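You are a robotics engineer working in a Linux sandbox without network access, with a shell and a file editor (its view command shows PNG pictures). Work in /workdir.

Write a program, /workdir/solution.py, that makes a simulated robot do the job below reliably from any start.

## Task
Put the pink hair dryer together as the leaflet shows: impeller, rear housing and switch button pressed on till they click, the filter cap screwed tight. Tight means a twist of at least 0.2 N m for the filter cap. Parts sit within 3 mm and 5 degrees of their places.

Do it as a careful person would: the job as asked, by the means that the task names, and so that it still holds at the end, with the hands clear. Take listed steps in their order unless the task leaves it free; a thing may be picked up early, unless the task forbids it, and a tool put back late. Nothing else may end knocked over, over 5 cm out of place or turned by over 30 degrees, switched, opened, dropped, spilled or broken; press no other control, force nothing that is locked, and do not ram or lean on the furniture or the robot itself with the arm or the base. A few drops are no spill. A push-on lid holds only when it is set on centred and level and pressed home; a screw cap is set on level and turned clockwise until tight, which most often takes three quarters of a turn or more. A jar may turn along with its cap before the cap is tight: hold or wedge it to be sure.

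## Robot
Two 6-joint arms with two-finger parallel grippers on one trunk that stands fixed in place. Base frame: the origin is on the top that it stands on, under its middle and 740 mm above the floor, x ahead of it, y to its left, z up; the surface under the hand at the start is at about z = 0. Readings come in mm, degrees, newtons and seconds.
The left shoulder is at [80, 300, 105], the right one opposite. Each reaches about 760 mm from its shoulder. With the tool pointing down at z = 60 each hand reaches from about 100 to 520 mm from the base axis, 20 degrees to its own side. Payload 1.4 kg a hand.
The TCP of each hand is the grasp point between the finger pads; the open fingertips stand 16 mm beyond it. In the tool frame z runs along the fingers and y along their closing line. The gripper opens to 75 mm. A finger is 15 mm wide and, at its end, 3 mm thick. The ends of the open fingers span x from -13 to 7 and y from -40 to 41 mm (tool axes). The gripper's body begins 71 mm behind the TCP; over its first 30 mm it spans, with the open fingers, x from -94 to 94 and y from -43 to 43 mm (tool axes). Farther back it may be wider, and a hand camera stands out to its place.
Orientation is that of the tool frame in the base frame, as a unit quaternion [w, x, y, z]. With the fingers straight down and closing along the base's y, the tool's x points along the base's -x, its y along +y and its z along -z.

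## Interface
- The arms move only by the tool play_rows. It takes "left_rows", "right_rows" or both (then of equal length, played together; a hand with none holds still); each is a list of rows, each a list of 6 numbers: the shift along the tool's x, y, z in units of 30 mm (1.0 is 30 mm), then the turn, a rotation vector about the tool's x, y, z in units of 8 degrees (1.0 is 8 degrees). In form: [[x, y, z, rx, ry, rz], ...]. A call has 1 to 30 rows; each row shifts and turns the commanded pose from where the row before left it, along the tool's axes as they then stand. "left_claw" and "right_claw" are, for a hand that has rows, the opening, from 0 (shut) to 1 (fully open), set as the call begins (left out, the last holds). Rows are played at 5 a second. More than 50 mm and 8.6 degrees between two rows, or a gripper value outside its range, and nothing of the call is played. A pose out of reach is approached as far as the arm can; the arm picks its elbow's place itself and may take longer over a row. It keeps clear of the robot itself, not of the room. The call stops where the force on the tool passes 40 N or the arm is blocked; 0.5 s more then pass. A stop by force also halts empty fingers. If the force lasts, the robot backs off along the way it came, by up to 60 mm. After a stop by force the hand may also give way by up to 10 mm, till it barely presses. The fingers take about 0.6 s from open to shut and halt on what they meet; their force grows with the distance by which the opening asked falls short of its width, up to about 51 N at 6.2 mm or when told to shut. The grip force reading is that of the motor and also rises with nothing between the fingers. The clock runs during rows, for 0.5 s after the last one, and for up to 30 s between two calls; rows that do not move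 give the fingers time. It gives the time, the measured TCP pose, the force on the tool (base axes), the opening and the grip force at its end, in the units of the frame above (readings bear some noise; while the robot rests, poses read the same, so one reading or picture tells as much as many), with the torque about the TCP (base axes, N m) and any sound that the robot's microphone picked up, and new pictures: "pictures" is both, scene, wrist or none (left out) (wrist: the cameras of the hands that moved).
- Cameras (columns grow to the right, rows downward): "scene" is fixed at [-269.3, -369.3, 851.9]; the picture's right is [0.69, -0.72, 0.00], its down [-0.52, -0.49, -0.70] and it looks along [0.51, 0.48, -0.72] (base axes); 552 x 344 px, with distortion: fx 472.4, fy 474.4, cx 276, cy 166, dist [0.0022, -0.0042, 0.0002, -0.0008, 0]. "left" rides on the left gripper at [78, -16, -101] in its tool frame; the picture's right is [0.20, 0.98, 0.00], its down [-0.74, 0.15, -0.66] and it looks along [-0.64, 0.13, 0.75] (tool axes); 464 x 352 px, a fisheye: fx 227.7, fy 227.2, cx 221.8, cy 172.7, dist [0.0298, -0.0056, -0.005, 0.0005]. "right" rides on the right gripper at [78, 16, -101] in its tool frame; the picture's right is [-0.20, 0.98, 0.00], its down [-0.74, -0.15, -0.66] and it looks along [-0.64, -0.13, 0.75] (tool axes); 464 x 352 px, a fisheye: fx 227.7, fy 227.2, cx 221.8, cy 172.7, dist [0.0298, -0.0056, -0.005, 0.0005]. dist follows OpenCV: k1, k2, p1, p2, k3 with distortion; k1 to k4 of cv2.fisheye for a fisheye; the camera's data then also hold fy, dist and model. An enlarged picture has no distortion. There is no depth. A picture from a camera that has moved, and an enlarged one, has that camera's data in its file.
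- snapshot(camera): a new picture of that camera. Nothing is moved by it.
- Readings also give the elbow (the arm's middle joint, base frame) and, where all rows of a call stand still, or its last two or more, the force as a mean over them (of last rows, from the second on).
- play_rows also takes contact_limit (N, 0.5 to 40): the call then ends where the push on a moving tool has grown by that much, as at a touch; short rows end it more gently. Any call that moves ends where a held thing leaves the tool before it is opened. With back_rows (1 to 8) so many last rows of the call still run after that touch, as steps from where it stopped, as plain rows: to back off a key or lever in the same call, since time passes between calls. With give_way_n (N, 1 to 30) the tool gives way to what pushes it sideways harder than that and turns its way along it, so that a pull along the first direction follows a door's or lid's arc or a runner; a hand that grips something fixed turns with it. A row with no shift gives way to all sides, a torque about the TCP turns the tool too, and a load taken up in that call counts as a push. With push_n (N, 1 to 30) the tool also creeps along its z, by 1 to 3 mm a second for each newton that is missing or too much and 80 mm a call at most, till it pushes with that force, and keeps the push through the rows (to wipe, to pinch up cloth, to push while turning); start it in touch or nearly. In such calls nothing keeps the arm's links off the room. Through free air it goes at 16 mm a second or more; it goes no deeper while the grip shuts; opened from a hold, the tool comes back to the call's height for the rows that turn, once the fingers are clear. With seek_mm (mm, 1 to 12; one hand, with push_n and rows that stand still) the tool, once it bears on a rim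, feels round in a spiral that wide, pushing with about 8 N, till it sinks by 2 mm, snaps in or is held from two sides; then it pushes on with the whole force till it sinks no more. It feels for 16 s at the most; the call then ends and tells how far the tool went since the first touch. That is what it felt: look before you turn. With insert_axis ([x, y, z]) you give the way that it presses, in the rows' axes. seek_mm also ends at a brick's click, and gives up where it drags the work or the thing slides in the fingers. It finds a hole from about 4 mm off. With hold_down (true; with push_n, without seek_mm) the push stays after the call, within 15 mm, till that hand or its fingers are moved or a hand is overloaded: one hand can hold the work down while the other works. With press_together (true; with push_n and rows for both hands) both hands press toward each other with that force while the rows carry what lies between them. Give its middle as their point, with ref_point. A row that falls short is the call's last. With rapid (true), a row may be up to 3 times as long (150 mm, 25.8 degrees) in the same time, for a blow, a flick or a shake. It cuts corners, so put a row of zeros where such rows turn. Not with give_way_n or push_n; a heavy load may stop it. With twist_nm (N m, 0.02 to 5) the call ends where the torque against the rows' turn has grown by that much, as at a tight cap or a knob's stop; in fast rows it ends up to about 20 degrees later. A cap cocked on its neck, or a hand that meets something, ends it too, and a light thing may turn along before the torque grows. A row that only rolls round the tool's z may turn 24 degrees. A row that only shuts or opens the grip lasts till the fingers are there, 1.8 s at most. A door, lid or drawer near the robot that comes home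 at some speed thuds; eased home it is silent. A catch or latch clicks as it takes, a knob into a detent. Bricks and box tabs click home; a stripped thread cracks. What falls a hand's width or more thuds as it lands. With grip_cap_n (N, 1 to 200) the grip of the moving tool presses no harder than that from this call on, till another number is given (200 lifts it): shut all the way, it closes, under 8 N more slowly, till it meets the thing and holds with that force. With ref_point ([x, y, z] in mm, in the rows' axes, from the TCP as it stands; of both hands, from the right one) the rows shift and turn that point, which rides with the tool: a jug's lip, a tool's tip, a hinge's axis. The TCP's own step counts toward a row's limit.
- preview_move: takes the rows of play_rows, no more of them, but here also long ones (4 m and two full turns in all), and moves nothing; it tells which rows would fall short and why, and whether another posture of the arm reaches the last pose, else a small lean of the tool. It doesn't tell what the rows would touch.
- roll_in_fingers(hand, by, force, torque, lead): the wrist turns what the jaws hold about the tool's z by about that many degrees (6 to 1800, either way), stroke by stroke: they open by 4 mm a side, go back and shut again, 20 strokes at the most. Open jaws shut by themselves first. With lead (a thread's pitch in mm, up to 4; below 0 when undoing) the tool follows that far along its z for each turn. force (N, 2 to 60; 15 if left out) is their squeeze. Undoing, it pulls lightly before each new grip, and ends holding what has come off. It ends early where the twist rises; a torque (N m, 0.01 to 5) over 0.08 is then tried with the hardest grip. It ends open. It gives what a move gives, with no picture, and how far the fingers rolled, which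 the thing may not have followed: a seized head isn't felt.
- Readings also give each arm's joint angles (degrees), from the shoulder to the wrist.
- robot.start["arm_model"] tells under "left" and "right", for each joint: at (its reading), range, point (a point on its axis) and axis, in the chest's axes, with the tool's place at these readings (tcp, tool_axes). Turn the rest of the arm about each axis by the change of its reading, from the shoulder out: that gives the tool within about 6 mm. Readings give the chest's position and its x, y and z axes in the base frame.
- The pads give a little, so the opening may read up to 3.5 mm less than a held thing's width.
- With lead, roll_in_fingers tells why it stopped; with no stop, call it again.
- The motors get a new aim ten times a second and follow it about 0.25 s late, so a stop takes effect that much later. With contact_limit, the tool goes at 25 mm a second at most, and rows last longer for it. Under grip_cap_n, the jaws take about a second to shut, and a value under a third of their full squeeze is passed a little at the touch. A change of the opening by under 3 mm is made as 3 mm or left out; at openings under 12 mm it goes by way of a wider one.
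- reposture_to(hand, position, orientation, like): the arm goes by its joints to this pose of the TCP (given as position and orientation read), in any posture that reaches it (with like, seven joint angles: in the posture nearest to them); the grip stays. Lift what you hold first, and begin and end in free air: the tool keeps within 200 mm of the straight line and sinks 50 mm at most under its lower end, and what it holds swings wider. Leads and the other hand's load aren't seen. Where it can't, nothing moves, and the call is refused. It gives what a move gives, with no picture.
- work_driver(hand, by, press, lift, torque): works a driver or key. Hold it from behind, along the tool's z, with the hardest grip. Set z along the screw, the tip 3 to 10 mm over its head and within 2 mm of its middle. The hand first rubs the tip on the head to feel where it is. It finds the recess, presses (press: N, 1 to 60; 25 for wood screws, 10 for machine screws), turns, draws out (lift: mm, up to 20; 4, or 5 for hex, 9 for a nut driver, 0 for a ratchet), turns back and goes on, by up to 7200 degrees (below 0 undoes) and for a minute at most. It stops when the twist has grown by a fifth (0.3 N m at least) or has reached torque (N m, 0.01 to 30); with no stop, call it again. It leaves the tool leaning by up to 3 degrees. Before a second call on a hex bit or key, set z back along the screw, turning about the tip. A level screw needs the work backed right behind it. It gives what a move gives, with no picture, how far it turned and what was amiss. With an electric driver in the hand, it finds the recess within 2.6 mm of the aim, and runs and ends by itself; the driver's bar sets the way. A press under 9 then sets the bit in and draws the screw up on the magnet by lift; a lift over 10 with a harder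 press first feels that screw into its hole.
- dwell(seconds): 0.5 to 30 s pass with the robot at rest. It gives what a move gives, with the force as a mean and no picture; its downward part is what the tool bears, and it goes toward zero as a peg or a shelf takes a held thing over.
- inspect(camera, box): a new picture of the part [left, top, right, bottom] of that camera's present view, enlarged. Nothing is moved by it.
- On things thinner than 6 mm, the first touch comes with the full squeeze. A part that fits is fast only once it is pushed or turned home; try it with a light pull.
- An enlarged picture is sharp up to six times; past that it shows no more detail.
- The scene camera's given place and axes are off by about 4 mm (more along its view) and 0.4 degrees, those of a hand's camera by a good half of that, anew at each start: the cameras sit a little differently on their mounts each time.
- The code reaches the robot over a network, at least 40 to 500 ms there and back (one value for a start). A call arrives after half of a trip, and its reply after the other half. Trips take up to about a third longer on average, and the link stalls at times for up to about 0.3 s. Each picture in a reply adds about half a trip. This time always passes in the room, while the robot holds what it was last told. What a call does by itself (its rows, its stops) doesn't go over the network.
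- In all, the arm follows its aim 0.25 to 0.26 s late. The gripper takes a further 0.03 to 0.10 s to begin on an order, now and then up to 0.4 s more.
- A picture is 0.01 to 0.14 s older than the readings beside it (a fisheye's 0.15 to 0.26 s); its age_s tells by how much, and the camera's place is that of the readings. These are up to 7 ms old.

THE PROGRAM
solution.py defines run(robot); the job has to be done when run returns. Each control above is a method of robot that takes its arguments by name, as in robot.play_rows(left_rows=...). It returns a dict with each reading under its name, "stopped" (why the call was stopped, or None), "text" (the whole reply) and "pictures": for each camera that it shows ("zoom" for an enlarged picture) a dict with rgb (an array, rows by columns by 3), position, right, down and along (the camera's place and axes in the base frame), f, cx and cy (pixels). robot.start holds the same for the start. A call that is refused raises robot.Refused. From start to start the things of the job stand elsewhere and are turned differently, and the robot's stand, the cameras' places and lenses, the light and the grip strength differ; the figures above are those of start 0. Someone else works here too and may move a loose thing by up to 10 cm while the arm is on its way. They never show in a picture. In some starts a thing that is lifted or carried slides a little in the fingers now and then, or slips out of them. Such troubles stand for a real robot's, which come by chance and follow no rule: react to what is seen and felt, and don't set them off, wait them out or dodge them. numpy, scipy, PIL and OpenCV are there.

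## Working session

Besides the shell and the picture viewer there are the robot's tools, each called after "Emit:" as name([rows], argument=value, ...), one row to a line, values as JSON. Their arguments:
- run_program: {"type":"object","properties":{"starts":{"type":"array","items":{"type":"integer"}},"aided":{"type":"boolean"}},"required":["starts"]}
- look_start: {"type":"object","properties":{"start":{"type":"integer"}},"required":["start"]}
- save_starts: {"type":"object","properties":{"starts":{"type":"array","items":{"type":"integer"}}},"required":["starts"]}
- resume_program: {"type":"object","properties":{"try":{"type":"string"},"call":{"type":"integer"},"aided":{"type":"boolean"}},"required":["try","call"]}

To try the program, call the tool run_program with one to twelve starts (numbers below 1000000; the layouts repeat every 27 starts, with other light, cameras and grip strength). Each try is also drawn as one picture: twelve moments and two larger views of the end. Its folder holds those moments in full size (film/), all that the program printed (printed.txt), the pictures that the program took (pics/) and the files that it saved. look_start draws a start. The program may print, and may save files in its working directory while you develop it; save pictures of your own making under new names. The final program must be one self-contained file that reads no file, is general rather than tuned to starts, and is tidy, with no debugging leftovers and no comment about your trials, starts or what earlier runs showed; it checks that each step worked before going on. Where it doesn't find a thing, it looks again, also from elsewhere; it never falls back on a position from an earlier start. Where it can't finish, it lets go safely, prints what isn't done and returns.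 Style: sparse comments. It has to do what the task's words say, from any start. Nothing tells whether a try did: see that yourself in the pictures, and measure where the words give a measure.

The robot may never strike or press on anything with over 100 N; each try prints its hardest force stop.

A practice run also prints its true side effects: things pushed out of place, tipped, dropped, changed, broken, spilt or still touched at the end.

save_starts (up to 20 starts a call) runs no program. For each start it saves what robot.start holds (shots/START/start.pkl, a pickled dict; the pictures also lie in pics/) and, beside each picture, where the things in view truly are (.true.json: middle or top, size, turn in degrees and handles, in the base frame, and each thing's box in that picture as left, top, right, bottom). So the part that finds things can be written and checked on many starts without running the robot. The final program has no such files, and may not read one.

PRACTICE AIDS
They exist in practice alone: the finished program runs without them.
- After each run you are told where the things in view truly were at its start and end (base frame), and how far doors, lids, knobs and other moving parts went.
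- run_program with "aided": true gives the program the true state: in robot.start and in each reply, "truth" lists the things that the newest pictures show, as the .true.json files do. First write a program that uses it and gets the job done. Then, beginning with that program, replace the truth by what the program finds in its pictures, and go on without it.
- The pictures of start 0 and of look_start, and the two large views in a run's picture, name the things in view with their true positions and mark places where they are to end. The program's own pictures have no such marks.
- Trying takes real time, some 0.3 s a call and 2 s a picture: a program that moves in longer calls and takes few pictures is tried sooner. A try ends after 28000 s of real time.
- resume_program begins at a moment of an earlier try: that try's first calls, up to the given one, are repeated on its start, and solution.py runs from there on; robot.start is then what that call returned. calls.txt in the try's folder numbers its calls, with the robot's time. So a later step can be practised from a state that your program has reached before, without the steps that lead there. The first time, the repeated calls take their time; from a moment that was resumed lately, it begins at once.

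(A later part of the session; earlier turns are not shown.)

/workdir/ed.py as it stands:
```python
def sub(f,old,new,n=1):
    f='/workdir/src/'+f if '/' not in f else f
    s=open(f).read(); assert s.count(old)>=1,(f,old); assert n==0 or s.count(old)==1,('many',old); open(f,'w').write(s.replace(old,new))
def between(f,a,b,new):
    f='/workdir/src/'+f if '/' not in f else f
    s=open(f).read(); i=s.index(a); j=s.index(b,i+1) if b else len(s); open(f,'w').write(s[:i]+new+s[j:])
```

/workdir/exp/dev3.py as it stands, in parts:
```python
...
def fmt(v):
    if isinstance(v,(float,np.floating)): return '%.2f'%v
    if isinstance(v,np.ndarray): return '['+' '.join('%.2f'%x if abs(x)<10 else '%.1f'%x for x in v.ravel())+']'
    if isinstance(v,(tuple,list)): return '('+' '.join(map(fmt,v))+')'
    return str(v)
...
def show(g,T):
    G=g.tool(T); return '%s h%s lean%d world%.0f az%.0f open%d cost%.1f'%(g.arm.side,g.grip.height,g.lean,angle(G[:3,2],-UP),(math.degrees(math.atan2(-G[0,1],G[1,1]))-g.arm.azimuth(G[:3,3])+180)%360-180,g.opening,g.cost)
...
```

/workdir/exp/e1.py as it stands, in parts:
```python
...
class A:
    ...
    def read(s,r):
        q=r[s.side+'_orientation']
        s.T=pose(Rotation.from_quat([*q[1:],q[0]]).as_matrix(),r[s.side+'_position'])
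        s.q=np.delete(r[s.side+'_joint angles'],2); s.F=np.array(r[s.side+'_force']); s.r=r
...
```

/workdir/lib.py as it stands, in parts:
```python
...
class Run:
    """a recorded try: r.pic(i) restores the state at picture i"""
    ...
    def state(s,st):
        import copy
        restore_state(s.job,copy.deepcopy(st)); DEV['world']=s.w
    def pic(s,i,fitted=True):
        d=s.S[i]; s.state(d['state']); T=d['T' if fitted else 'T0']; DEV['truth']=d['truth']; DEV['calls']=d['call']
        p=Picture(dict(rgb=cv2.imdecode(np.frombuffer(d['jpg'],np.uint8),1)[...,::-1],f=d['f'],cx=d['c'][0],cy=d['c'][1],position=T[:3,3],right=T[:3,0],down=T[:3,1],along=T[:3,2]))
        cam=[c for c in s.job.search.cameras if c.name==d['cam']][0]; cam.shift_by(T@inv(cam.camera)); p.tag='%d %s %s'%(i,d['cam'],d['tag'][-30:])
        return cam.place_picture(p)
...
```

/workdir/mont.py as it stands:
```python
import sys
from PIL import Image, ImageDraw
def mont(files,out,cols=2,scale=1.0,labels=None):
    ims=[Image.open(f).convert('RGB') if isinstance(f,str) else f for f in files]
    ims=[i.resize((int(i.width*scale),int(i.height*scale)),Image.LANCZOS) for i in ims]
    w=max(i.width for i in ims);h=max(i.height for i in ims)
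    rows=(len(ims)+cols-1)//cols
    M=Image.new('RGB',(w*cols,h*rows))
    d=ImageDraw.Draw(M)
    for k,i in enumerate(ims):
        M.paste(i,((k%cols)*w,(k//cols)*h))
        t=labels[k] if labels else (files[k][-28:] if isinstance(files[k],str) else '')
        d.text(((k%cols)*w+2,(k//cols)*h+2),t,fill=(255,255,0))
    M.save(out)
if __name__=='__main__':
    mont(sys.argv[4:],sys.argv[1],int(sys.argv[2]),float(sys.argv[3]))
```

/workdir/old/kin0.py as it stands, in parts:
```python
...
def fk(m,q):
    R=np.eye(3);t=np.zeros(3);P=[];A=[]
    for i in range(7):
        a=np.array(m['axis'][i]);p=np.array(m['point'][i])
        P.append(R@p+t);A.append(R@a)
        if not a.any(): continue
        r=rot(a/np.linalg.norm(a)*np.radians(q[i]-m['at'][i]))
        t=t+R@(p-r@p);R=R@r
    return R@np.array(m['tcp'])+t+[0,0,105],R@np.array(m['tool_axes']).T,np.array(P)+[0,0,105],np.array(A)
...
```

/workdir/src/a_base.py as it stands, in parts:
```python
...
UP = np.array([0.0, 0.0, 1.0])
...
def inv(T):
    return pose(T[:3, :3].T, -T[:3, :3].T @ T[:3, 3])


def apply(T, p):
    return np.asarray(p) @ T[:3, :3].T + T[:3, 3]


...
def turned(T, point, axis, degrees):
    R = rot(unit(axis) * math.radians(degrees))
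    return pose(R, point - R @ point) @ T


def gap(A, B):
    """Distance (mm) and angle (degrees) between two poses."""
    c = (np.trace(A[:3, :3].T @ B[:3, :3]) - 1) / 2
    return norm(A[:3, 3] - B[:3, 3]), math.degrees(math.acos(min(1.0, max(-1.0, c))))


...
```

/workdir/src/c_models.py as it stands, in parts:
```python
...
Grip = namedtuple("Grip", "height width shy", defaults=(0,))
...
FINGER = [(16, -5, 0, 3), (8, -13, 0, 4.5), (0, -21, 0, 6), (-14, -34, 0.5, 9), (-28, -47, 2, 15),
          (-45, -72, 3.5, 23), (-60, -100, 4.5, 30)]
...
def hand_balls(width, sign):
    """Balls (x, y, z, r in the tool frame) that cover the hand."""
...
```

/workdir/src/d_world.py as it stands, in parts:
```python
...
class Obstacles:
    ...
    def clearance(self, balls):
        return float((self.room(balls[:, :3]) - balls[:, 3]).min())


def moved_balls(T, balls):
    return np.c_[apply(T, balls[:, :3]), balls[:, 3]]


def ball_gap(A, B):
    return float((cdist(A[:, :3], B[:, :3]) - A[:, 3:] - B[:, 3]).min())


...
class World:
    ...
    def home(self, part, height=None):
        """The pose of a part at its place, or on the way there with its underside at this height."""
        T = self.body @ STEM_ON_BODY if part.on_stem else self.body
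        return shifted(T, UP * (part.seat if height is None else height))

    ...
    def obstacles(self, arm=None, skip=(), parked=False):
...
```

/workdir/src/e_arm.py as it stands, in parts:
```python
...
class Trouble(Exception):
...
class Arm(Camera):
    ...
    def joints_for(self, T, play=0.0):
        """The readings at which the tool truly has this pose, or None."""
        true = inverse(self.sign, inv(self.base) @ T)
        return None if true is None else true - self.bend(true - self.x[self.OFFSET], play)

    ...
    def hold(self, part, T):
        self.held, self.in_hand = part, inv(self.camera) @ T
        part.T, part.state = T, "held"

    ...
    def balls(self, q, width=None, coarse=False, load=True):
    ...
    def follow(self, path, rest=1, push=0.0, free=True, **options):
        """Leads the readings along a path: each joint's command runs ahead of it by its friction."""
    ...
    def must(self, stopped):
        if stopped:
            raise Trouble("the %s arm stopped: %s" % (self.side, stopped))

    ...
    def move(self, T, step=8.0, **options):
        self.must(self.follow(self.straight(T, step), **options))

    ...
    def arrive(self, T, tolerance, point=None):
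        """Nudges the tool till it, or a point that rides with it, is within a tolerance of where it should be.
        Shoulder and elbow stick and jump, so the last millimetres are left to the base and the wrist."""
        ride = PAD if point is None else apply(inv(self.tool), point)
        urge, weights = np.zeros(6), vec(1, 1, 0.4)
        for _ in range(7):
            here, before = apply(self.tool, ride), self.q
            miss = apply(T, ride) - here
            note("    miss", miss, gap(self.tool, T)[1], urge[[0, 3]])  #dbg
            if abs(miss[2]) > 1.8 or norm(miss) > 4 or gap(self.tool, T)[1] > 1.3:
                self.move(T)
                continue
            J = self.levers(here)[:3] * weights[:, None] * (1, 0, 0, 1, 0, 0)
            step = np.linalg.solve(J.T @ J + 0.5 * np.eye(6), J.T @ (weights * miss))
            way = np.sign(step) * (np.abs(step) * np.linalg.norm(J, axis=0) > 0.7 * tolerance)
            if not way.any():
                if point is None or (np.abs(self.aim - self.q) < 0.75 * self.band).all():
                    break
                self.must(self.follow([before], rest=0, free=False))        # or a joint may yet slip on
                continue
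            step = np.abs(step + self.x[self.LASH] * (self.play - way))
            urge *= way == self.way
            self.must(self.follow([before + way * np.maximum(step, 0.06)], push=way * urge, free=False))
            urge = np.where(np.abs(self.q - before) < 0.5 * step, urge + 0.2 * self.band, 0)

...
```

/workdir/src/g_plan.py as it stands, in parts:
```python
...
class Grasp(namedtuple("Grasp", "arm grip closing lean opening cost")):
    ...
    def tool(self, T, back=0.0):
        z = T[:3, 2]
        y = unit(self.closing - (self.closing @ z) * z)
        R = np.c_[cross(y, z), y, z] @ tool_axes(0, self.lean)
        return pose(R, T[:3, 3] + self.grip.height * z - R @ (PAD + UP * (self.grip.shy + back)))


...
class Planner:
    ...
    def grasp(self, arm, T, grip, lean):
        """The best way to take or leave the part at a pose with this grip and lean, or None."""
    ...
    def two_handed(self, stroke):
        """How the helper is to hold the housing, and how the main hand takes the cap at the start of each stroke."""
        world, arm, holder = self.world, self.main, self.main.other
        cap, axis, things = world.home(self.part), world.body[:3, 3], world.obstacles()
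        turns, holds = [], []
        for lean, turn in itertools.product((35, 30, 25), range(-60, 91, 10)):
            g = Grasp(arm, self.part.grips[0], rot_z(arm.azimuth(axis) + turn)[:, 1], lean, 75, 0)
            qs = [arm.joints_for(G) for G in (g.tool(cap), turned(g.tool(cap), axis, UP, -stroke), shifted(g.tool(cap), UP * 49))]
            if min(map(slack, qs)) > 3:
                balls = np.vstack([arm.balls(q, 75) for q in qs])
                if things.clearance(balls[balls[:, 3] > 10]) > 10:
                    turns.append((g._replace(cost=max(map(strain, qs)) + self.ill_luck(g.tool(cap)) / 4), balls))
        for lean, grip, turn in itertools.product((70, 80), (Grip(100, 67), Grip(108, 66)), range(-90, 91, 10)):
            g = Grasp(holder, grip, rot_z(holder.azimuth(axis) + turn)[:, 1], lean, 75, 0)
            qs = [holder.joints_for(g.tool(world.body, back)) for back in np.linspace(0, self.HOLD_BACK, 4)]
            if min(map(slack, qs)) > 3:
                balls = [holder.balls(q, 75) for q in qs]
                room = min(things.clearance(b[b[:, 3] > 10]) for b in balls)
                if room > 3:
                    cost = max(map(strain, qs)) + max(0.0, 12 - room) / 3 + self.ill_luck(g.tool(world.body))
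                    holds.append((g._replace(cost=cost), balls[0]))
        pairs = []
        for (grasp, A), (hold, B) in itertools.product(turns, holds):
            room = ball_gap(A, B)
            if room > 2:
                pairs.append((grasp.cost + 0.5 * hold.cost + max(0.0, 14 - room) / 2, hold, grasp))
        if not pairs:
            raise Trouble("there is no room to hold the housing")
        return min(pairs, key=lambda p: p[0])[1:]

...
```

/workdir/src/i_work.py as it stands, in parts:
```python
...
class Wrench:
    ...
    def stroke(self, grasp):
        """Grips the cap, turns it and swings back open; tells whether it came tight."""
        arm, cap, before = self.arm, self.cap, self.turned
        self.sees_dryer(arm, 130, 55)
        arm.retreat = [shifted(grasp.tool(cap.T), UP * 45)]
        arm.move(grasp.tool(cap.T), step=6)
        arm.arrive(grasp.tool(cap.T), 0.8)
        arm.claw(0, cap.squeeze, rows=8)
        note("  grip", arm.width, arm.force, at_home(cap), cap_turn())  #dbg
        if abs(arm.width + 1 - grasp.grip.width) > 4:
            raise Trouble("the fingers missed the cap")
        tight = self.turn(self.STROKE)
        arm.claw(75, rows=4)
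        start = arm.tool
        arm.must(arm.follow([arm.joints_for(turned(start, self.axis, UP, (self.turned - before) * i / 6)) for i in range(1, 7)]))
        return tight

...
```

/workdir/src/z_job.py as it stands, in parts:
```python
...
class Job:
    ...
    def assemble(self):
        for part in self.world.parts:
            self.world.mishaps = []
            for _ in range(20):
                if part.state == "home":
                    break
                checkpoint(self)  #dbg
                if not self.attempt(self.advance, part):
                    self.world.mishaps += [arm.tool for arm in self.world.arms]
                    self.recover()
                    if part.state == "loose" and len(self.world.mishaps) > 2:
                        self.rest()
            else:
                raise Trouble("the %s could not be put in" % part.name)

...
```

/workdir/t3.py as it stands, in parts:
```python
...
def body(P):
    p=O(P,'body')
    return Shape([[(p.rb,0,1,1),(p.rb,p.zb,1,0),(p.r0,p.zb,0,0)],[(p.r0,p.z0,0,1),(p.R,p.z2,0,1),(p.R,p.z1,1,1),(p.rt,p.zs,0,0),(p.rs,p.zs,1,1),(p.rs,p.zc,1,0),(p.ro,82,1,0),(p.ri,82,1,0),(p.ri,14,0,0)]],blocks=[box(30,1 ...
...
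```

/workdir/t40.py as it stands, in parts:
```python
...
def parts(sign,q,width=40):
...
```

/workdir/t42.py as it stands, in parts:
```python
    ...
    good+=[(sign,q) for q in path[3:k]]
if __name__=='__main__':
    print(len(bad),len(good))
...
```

View /workdir/view/a.png

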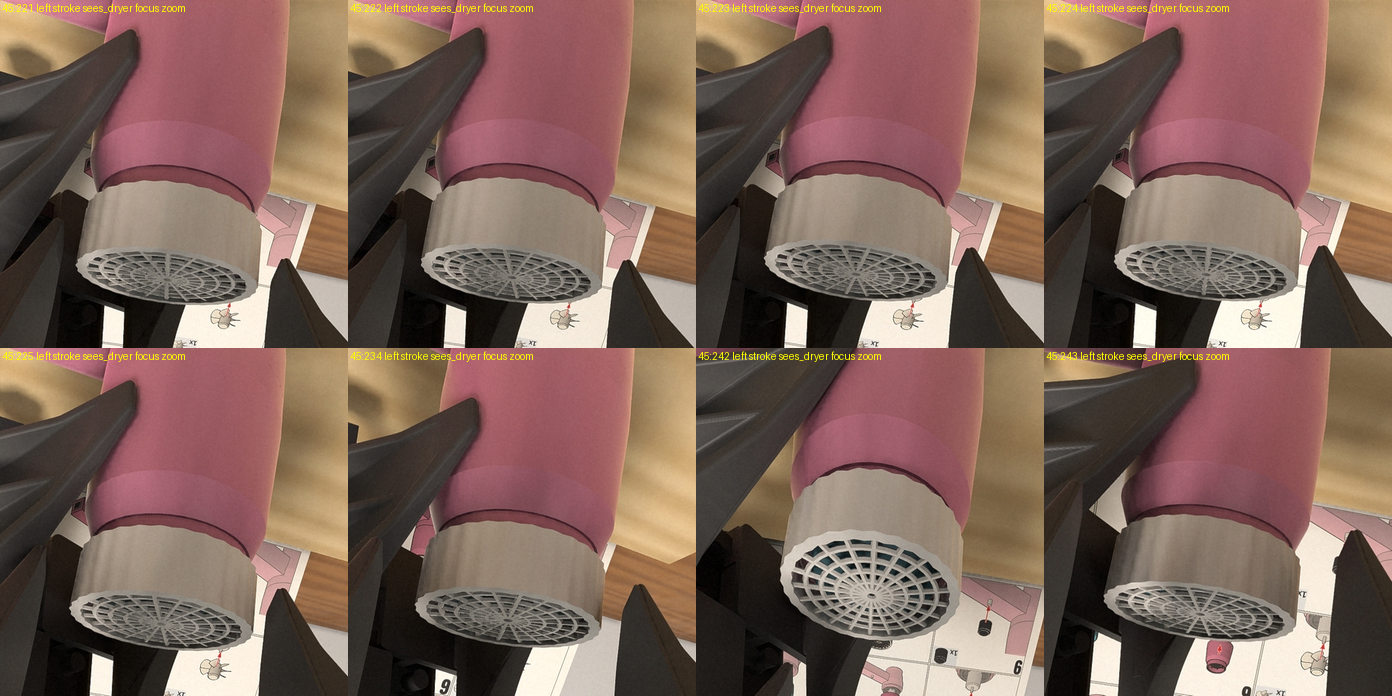

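```bash
cd /workdir && cat > t48.py <<'E'
from lib import *
import re
def dense(width):
    P=[]
    for side in(-1,1):
        for a,b in zip(FINGER,FINGER[1:]):
            for s in np.linspace(0,1,7):
                z,x0,y0,y1=np.array(a)*(1-s)+np.array(b)*s
                P+=[(x,side*(width/2+y),z,0) for x in np.linspace(x0,7,max(3,int((7-x0)/2.5))) for y in (y0,(y0+y1)/2,y1)]
    return np.array(P)
def hb(a,T,width): return moved_balls(T,np.vstack([dense(width),hand_balls(75,a.sign)[-18:]]))
def near(A,B,TA,TB):
    D=cdist(A[:,:3],B[:,:3])-A[:,3:]-B[:,3]; i,j=np.unravel_index(D.argmin(),D.shape)
    return D.min(),apply(inv(TA),A[i,:3]).round().astype(int).tolist(),apply(inv(TB),B[j,:3]).round().astype(int).tolist()
if __name__=='__main__':
 for f in sorted(glob.glob('runs/02[124]_*/shots.pkl')):
    n,s=map(int,re.findall(r'\d+',f)); r=Run(n,s); w=r.w
    idx=[i for i,d in enumerate(r.S) if ('tighten' in d['tag'] or 'stroke' in d['tag']) and 'focus' in d['tag']]
    if len(idx)<9: continue
    i=224 if (n,s)==(24,45) else idx[-1]
    r.pic(i); m,h=r.job.hands.main,r.job.hands.helper
    B=hb(h,h.tool,66); ax=w.body[:3,3]
    t=open(f[:-9]+'log.txt').read(); seg=t[t.index('holding'):]; seg=seg[:seg.index('checkpoint')]
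    az=lambda T:math.degrees(math.atan2(T[1,2],T[0,2]))
    rel=(az(h.tool)-az(m.tool)+180)%360-180
    T2=turned(m.tool,ax,UP,-30)
    print(n,s,m.side[0],'rel %4d'%rel,'short',seg.count('short'),'balls %.1f'%ball_gap(m.balls(m.q,75),h.balls(h.q)),fmt(near(hb(m,m.tool,75),B,m.tool,h.tool)),'end',fmt(near(hb(m,T2,75),B,T2,h.tool)))
E
python t48.py
```

```text
21 0 l rel  167 short 1 balls 11.2 (9.85 (-5 -41 16) (-41 34 -21)) end (6.74 (-5 41 16) (-40 -40 -21))
21 10 l rel  158 short 1 balls 5.6 (5.30 (-5 -41 16) (-41 34 -21)) end (11.69 (-5 41 16) (-36 -38 -16))
21 3 l rel  167 short 1 balls 10.5 (10.40 (-5 -41 16) (-40 34 -21)) end (6.66 (-5 41 16) (-41 -40 -21))
21 30 l rel  165 short 1 balls 10.6 (10.46 (-5 -41 16) (-40 34 -21)) end (9.31 (-5 41 16) (-40 -40 -21))
21 34 r rel -171 short 1 balls 11.2 (10.81 (-5 41 16) (-38 -39 -19)) end (0.44 (7 39 15) (-38 -34 -19))
21 36 r rel -175 short 1 balls 13.4 (13.02 (-5 39 16) (-38 -39 -19)) end (0.65 (7 39 16) (-38 -34 -19))
21 38 l rel  156 short 1 balls 6.1 (4.81 (-5 -41 16) (-43 35 -23)) end (12.64 (-5 41 16) (-36 -38 -16))
21 39 r rel -170 short 1 balls 11.6 (11.99 (-5 41 16) (-38 -39 -19)) end (0.59 (7 39 16) (-38 -34 -19))
21 4 r rel -174 short 1 balls 11.4 (10.80 (-5 40 16) (-38 -39 -19)) end (1.75 (7 41 13) (-38 -34 -19))
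21 5 l rel  165 short 1 balls 8.0 (8.07 (-5 -41 16) (-38 39 -19)) end (7.32 (-5 41 16) (-38 -39 -19))
21 6 l rel  145 short 10 balls 3.7 (1.96 (7 -40 16) (-38 34 -19)) end (13.52 (-5 -40 16) (-38 39 -19))
21 7 r rel -170 short 1 balls 9.9 (9.18 (-5 40 16) (-38 -39 -19)) end (1.04 (7 41 13) (-38 -34 -21))
22 14 l rel  142 short 1 balls 4.5 (2.61 (7 -41 16) (-38 34 -19)) end (13.95 (-5 -39 16) (-38 34 -19))
22 15 l rel  142 short 10 balls 3.9 (2.91 (7 -41 13) (-38 34 -19)) end (10.16 (-5 -41 16) (-38 34 -19))
22 16 l rel  161 short 1 balls 7.0 (7.24 (-5 -40 16) (-41 34 -21)) end (9.57 (-5 40 16) (-38 -39 -19))
22 17 r rel  164 short 1 balls 9.4 (7.71 (-5 -39 16) (-43 35 -23)) end (8.82 (-5 41 16) (-43 -35 -23))
22 18 l rel  144 short 4 balls 3.8 (2.19 (7 -40 16) (-41 34 -21)) end (13.11 (-5 -40 16) (-41 40 -21))
22 19 r rel -174 short 1 balls 13.5 (12.99 (-5 41 16) (-38 -39 -19)) end (1.14 (4 41 15) (-40 -34 -21))
22 20 l rel  168 short 1 balls 10.3 (9.41 (-5 -40 16) (-40 40 -21)) end (7.02 (-5 40 16) (-40 -34 -21))
22 21 l rel  163 short 1 balls 7.9 (7.91 (-5 -41 16) (-40 40 -21)) end (10.85 (-5 40 16) (-41 -34 -21))
22 23 r rel -170 short 0 balls 12.0 (10.45 (-5 41 16) (-38 -39 -19)) end (0.70 (7 41 13) (-40 -34 -21))
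22 24 r rel -169 short 1 balls 13.5 (11.73 (-5 40 16) (-40 -40 -21)) end (1.83 (7 41 13) (-43 -34 -23))
24 11 l rel  165 short 1 balls 10.1 (9.06 (-5 -40 16) (-40 40 -21)) end (9.24 (-5 40 16) (-40 -40 -21))
24 22 r rel -177 short 1 balls 13.6 (14.44 (-5 40 16) (-36 -43 -16)) end (1.04 (-4 41 13) (-45 -35 -26))
24 25 l rel  159 short 1 balls 3.7 (3.49 (-5 -41 16) (-41 34 -21)) end (8.37 (-5 41 16) (-36 -38 -16))
24 28 r rel -164 short 1 balls 10.1 (8.93 (-5 41 16) (-40 -40 -21)) end (0.70 (7 41 13) (-40 -34 -23))
24 29 l rel  142 short 13 balls 1.7 (2.99 (-5 -39 16) (-43 34 -23)) end (18.98 (-5 -40 16) (-36 43 -16))
24 32 l rel  164 short 1 balls 8.6 (8.45 (-5 -40 16) (-41 40 -21)) end (8.45 (-5 40 16) (-41 -40 -21))
24 35 r rel -170 short 1 balls 12.5 (11.67 (-5 40 16) (-38 -39 -19)) end (0.78 (7 41 15) (-40 -34 -21))
24 44 r rel  163 short 1 balls 11.4 (9.48 (-5 -41 16) (-43 34 -23)) end (10.84 (-5 41 16) (-40 -40 -21))
24 45 l rel  136 short 15 balls 2.8 (1.58 (3 -40 16) (-43 35 -23)) end (14.94 (-5 -40 16) (-38 44 -19))
24 47 l rel  155 short 1 balls 4.8 (4.06 (-5 -40 16) (-41 34 -21)) end (13.33 (-5 41 16) (-36 -38 -16))
24 49 r rel -168 short 1 balls 10.6 (9.76 (-5 41 16) (-41 -40 -21)) end (0.78 (7 39 13) (-41 -34 -21))
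24 52 l rel  157 short 1 balls 3.2 (4.36 (-5 -41 16) (-43 35 -23)) end (11.82 (-5 41 16) (-41 -40 -21))
```

```bash
cd /workdir && python - <<'E'
from ed import *
sub('g_plan.py','for lean, grip, turn in itertools.product((70, 80), (Grip(100, 67), Grip(108, 66)), range(-90, 91, 10)):','for lean, grip, turn in itertools.product((70, 75, 80), (Grip(88, 67.7), Grip(98, 67)), range(-90, 91, 10)):')
sub('e_arm.py','''        for _ in range(7):
            here, before''','''        for i in range(7):
            here, before''')
sub('e_arm.py','''                self.move(T)
                continue''','''                self.move(T, free=i < 2)
                continue''')
sub('i_work.py','''        arm.move(grasp.tool(cap.T), step=6)
        arm.arrive(grasp.tool(cap.T), 0.8)
''','''        arm.move(grasp.tool(cap.T), step=6, free=False)
        arm.arrive(grasp.tool(cap.T), 0.8)
        if gap(arm.tool, grasp.tool(cap.T))[0] > 4:
            raise Trouble("the hands are in each other's way")
''')
sub('i_work.py','''        start = arm.tool
        arm.must(arm.follow([arm.joints_for(turned(start, self.axis, UP, (self.turned - before) * i / 6)) for i in range(1, 7)]))''','''        back = [turned(arm.tool, self.axis, UP, (self.turned - before) * i / 6) for i in range(1, 7)]
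        arm.must(arm.follow(list(map(arm.joints_for, back)), free=False))''')
sub('g_plan.py','''        return min(pairs, key=lambda p: p[0])[1:]''','''        self.dbg = min(pairs, key=lambda p: p[0])[0]  #dbg
        return min(pairs, key=lambda p: p[0])[1:]''')
E
cat > t49.py <<'E'
from t48 import *
for n,starts in((22,range(14,26)),(21,(3,6,7,10,5,0,4,38,36,39)),(19,(1,2,8,13))):
  for s in starts:
    r=Run(n,s); r.state(r.points[0][1]); w=r.w; m,h=r.job.hands.main,r.job.hands.helper
    for p in w.parts[:6]: p.state,p.T='home',w.home(p)
    cap=w.parts[6]; cap.T=w.home(cap); cap.state='set'
    P=Planner(w,cap,m); hold,g=P.two_handed(30); H=hold.tool(w.body); G=g.tool(cap.T); G2=turned(G,w.body[:3,3],UP,-30); B=hb(h,H,67)
    qh=h.joints_for(H); b=h.balls(qh)
    print(s,show(hold,w.body),'|',show(g,cap.T)[5:],'gap %.0f %.0f'%(near(hb(m,G,75),B,G,H)[0],near(hb(m,G2,75),B,G,H)[0]),'room %.0f'%w.obstacles().clearance(b[b[:,3]>10]),qh.round())
E
python t49.py | sed 's/open75 //g; s/world[0-9]* //g'
```

```text
14 right h98 lean80 az61 cost6.4 | h14 lean35 az-30 cost2.2 gap 10 10 room 9 [ 34.  45.  72.  12.  18. -39.]
15 right h98 lean80 az41 cost3.3 | h14 lean35 az-30 cost1.8 gap 2 14 room 9 [ 35.  37.  95. -21.  33. -14.]
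16 right h98 lean80 az51 cost4.2 | h14 lean30 az-41 cost3.3 gap 10 10 room 9 [ 41.  44.  80.  -8.  24. -18.]
17 left h88 lean75 az-61 cost4.5 |  h14 lean35 az51 cost1.6 gap 11 9 room 11 [ 31.  34.  87.  26.  16. -54.]
18 right h98 lean80 az51 cost3.7 | h14 lean35 az-20 cost1.7 gap 3 15 room 9 [ 38.  40.  86. -10.  26. -22.]
19 left h98 lean80 az-51 cost4.1 |  h14 lean35 az41 cost1.3 gap 14 2 room 9 [ 34.  26. 108. -22.  23. -23.]
20 right h98 lean80 az51 cost3.6 | h14 lean30 az-41 cost2.9 gap 11 9 room 9 [ 46.  40.  84. -15.  27. -22.]
21 right h98 lean80 az61 cost5.7 | h14 lean30 az-30 cost1.9 gap 9 10 room 9 [ 35.  45.  74.   5.  17. -36.]
22 left h98 lean80 az-41 cost3.3 |  h14 lean35 az41 cost1.5 gap 15 3 room 9 [ 45.  19. 119. -32.  35. -16.]
23 left h98 lean80 az-51 cost4.2 |  h14 lean35 az41 cost1.3 gap 17 4 room 9 [ 35.  18. 120. -26.  24. -24.]
24 left h98 lean80 az-41 cost3.5 |  h14 lean35 az41 cost1.4 gap 17 3 room 9 [ 40.  17. 124. -31.  30. -13.]
25 right h98 lean80 az51 cost3.6 | h14 lean30 az-31 cost1.8 gap 7 12 room 9 [ 44.  36.  90. -20.  28. -22.]
3 right h98 lean80 az51 cost4.9 | h14 lean30 az-30 cost1.7 gap 11 9 room 9 [ 31.  22. 114. -16.  20. -25.]
6 right h98 lean80 az41 cost3.0 | h14 lean35 az-31 cost1.9 gap 3 16 room 9 [ 42.  31. 100. -30.  39. -10.]
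7 left h98 lean80 az-41 cost3.3 |  h14 lean35 az41 cost1.6 gap 12 2 room 9 [ 44.  24. 114. -29.  34. -15.]
10 right h98 lean80 az51 cost4.8 | h14 lean30 az-20 cost1.6 gap 7 13 room 9 [ 32.  23. 112. -16.  21. -26.]
5 right h98 lean80 az51 cost3.6 | h14 lean30 az-41 cost3.1 gap 10 9 room 9 [ 44.  40.  84. -15.  26. -21.]
0 right h98 lean80 az61 cost5.6 | h14 lean30 az-10 cost1.3 gap 12 8 room 9 [ 45.  32.  94.  15.  15. -48.]
4 left h98 lean80 az-41 cost3.5 |  h14 lean35 az41 cost1.4 gap 13 1 room 9 [ 36.  19. 121. -31.  31. -14.]
38 right h98 lean80 az51 cost3.7 | h14 lean30 az-31 cost1.9 gap 6 13 room 9 [ 43.  39.  87. -14.  26. -23.]
36 left h98 lean80 az-51 cost4.2 |  h14 lean35 az41 cost1.4 gap 14 2 room 9 [ 31.  24. 110. -22.  23. -23.]
39 left h98 lean80 az-41 cost3.3 |  h14 lean35 az51 cost1.7 gap 17 4 room 9 [ 39.  17. 122. -36.  36. -15.]
1 left h98 lean80 az-41 cost3.2 |  h14 lean35 az41 cost1.4 gap 13 2 room 9 [ 46.  23. 115. -32.  36. -15.]
2 right h88 lean75 az61 cost3.5 | h14 lean35 az-30 cost2.3 gap 8 12 room 11 [ 37.  53.  57.  28.  20. -47.]
8 left h98 lean80 az-41 cost3.3 |  h14 lean35 az41 cost1.4 gap 12 2 room 9 [ 41.  17. 122. -35.  33. -12.]
13 right h98 lean80 az61 cost5.2 | h14 lean35 az-30 cost1.9 gap 10 10 room 9 [ 35.  45.  72.  12.  17. -39.]
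```

```bash
cd /workdir && grep -B9 -A12 -m1 "force on the tool" runs/024_start45/log.txt | cut -c1-200; echo; grep -B9 -A5 -m1 "force on the tool" runs/024_start32/log.txt | cut -c1-200; echo; grep -B9 -A6 TROUBLE runs/024_start49/log.txt | cut -c1-200
```

```text
c361 p178   gauge 0.56 145.79 [0.43 -0.12 0.71 2.88 5.13 0.04] [-0.82 0.71 -0.53] AT [-0.37 0.52 145.2] [5.15 -2.81] TRUE [-2 1 144.0] t5 body t0
c363 p179    focus left 0.59 233.21 [0.23 -0.50 -0.34 0.10 0.08 0.00]
c364 p180    focus right 0.51 204.75 [0.25 -0.30 -0.06 0.11 0.05 -0.00]
c364 p180   gauge 0.58 120.09 [-0.20 0.00 0.17 0.66 1.98 0.05] [-1.44 1.23 -0.83] AT [-1.02 0.90 141.5] [7.64 -3.61] TRUE [-1 1 140.0] t7 body t0
c365 p180   deep [2.53 -1.62 2.34] AT [-0.47 -0.01 141.5] [-0.01 0.00] TRUE [-1 1 140.0] t7 body t0
c367 p180 -- checkpoint t=440 cpu=86 real=695
c368 p181    focus left 0.58 266.67 [-0.83 1.06 -0.62 0.16 0.09 -0.00]
c369 p182    focus right 0.50 205.49 [0.28 0.22 -0.06 0.21 -0.04 -0.00]
c369 p182   on dryer 0.77 AT [-0.88 0.16 141.4] [-1.03 -0.96] TRUE [-2 1 141.0] t1 body t0
c373 p182   !! stopped in row 5 (left hand): the force on the tool passed its limit at 40 N (the readings are from after the stop); the commanded pose is now the measured one None
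c373 p182 TROUBLE the left arm stopped: stopped in row 5 (left hand): the force on the tool passed its limit at 40 N (the readings are from after the stop); the commanded pose is now the measured one
c375 p182 -- checkpoint t=453 cpu=87 real=713
c376 p183    focus left 0.61 273.16 [1.01 -0.54 0.05 0.11 -0.04 -0.00]
c377 p184    focus right 0.51 204.76 [-0.33 0.41 -0.74 0.14 -0.09 -0.00]
c377 p184   on dryer 0.78 AT [-0.28 -0.71 137.5] [-1.07 -0.17] TRUE [-1 -0 137.0] t0 body t0
c377 p184 -- checkpoint t=453 cpu=87 real=715
c377 p184 FETCH filter cap None (6.47 left h14 lean10 world11 az12 open75 cost2.2 [196.9 -12.9 14.0] [0.00 0.00 1.00] left h14 lean10 world10 az6 open75 cost0.1)
c379 p185    sight left 0.52 258.99 1.18 [0.10 -0.40 -1.50 -0.12 0.03 0.13]
c382 p188    look 0.98 (0.80 0.66 0.79) [-4.28 -4.47 -2.07 -0.03 1.10 -0.03] tilt 1/0 err [4.00 3.47 0.38]
c384 p189    look 0.92 (0.75 0.61 0.78) [-0.39 -0.35 0.55 0.01 0.56 0.01] tilt 0/0 err [-0.28 -1.00 -1.70]
c386 p190    look 0.88 (0.72 0.58 0.77) [-0.83 0.30 -0.50 0.03 0.64 0.04] tilt 0/0 err [-0.66 -1.35 -1.15]
c386 p190     miss [-0.22 0.85 -5.00] 0.18 [0.00 0.00]

c354 p213    look 1.07 (0.71 0.94 0.76) [-0.21 -0.06 -0.12 0.18 0.33 0.01] tilt 0/0 err [-0.11 -0.48 -0.86]
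c356 p214    look 1.04 (0.68 0.96 0.83) [0.82 -0.67 0.32 -0.07 0.15 0.00] tilt 0/0 err [-0.32 -0.54 -0.98]
c356 p214     miss [2.71 -2.72 -3.78] 0.19 [0.00 0.00]
c357 p214     miss [0.99 -0.74 1.97] 0.33 [0.00 0.00]
c358 p214     miss [-0.82 1.26 -0.45] 0.35 [0.00 0.00]
c359 p214     miss [-0.32 1.58 -0.30] 0.32 [0.07 0.20]
c360 p214     miss [0.96 0.02 0.56] 0.25 [0.00 0.00]
c361 p214     miss [-0.28 0.78 0.07] 0.19 [0.07 0.00]
c362 p214     miss [0.11 1.23 0.01] 0.19 [0.00 0.20]
c364 p214   !! stopped in row 1 (left hand): the force on the tool passed its limit at 40 N (the readings are from after the stop); the commanded pose is now the measured one None
c364 p214   closed 50.20 53.00 [0.37 -0.22 1.51] [-4.27 0.26 -4.74] tilt 0/0 err [0.50 -1.22 -0.66] old
c366 p215    held 1.08 (0.71 0.96 0.82) [1.64 -1.48 6.01 -0.29 -0.87 -0.02] tilt 2/1 err [-1.76 1.30 -5.78]
c368 p217 -- checkpoint t=556 cpu=137 real=822
c368 p217 PUT IN rear housing left h73 lean30 world30 az0 open72 cost0.1
c370 p218    sight left 0.70 220.19 0.29 [0.46 0.25 -0.08 0.06 0.08 0.07]

c149 p73     short [-0.07 0.38 0.73 -0.25 -1.41 -1.93] [0.43 0.85 1.05 1.09 0.58 0.80]
c150 p74    sight right 0.78 196.06 1.21 [-0.19 0.31 -0.02 0.40 -0.11 -0.16]
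c152 p75    sight left 0.72 226.88 3.52 [3.60 4.28 -4.94 0.70 0.21 0.25]
c155 p78    look 1.01 (0.69 0.68 0.77) [-1.57 4.66 2.39 -0.18 0.34 0.06] tilt 27/27 err [0.90 -5.53 -1.37]
c157 p79    look 0.91 (0.62 0.64 0.76) [-0.74 -0.67 0.83 -0.10 0.03 -0.03] tilt 26/27 err [-0.67 -0.87 1.01]
c159 p80    look 0.88 (0.60 0.54 0.75) [-0.37 -0.38 0.26 0.12 -0.00 0.04] tilt 26/27 err [-1.42 -1.54 1.85]
c159 p80     miss [-0.76 -4.76 -6.74] 0.39 [0.00 0.00]
c160 p80     miss [0.66 -1.20 -1.56] 0.26 [0.00 0.00]
c161 p80     miss [-0.26 2.66 -4.62] 0.94 [0.08 0.00]
c162 p80 TROUBLE the left arm stopped: left hand out of reach, approached as far as the arm can: row 1 (row 1: the arm would meet the other arm; short by 10.0 mm and 2.0 degrees)
c165 p80 -- checkpoint t=182 cpu=23 real=316
c165 p80 FETCH dryer motor False (9.57 left h27 lean55 world30 az-44 open48 cost4.3 [225.6 -6.15 14.0] [0.00 0.00 1.00] left h27 lean55 world55 az2 open48 cost1.2)
c166 p80     short [-0.42 -2.82 0.87 -0.83 -1.09 -0.14] [0.40 0.92 0.98 0.94 0.60 0.61]
c167 p81    sight left 0.82 154.59 1.30 [0.77 1.18 -1.54 0.26 -0.10 -0.17]
c170 p84    look 1.00 (0.68 0.67 0.76) [1.21 0.87 -0.91 -0.14 -0.09 -0.08] tilt 26/27 err [-1.78 -1.92 2.11]
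c172 p85    look 0.93 (0.63 0.65 0.76) [-0.30 -0.50 0.52 -0.18 0.00 -0.07] tilt 26/27 err [-0.58 -1.05 1.20]
--
c296 p143     miss [0.75 -0.13 -5.74] 0.24 [0.00 0.00]
c297 p143     miss [1.47 -0.16 4.51] 0.86 [0.00 0.00]
c298 p143     short [0.00 -0.39 -1.59 0.71 0.00 -0.12] [0.43 0.74 1.08 1.21 0.68 0.80]
c298 p143     miss [2.90 -0.53 11.0] 1.29 [0.00 0.00]
c299 p143     miss [-1.39 0.25 3.35] 0.24 [0.00 0.00]
c300 p143     miss [0.76 0.29 4.09] 0.61 [0.00 0.00]
c301 p143     miss [0.39 0.02 4.06] 0.66 [0.00 0.00]
c302 p143     miss [-1.32 0.03 3.98] 0.21 [0.00 0.00]
c304 p143   closed 55.40 45.00 [0.19 -0.16 -0.18] [4.37 -1.13 3.17] tilt 16/17 err [1.01 2.63 -1.32] old
c304 p143 TROUBLE the fingers missed the rear housing
c307 p143 -- checkpoint t=395 cpu=209 real=871
c308 p143     short [-1.97 1.71 -1.11 0.37 -0.59 -0.40] [0.43 1.06 1.04 1.08 0.68 0.80]
c309 p144    sight right 0.59 272.87 5.31 [0.77 3.07 0.03 0.40 0.29 0.33]
c312 p147    sight left 0.61 225.55 0.03 [0.09 -0.08 -0.13 0.01 -0.00 0.02]
c313 p148    sight right 0.60 272.91 0.46 [0.66 0.49 -0.28 -0.01 0.05 0.01]
c315 p150   examine rear housing False [548.0 -361.9 34.2] 0.99 (right scene) 1.04
```

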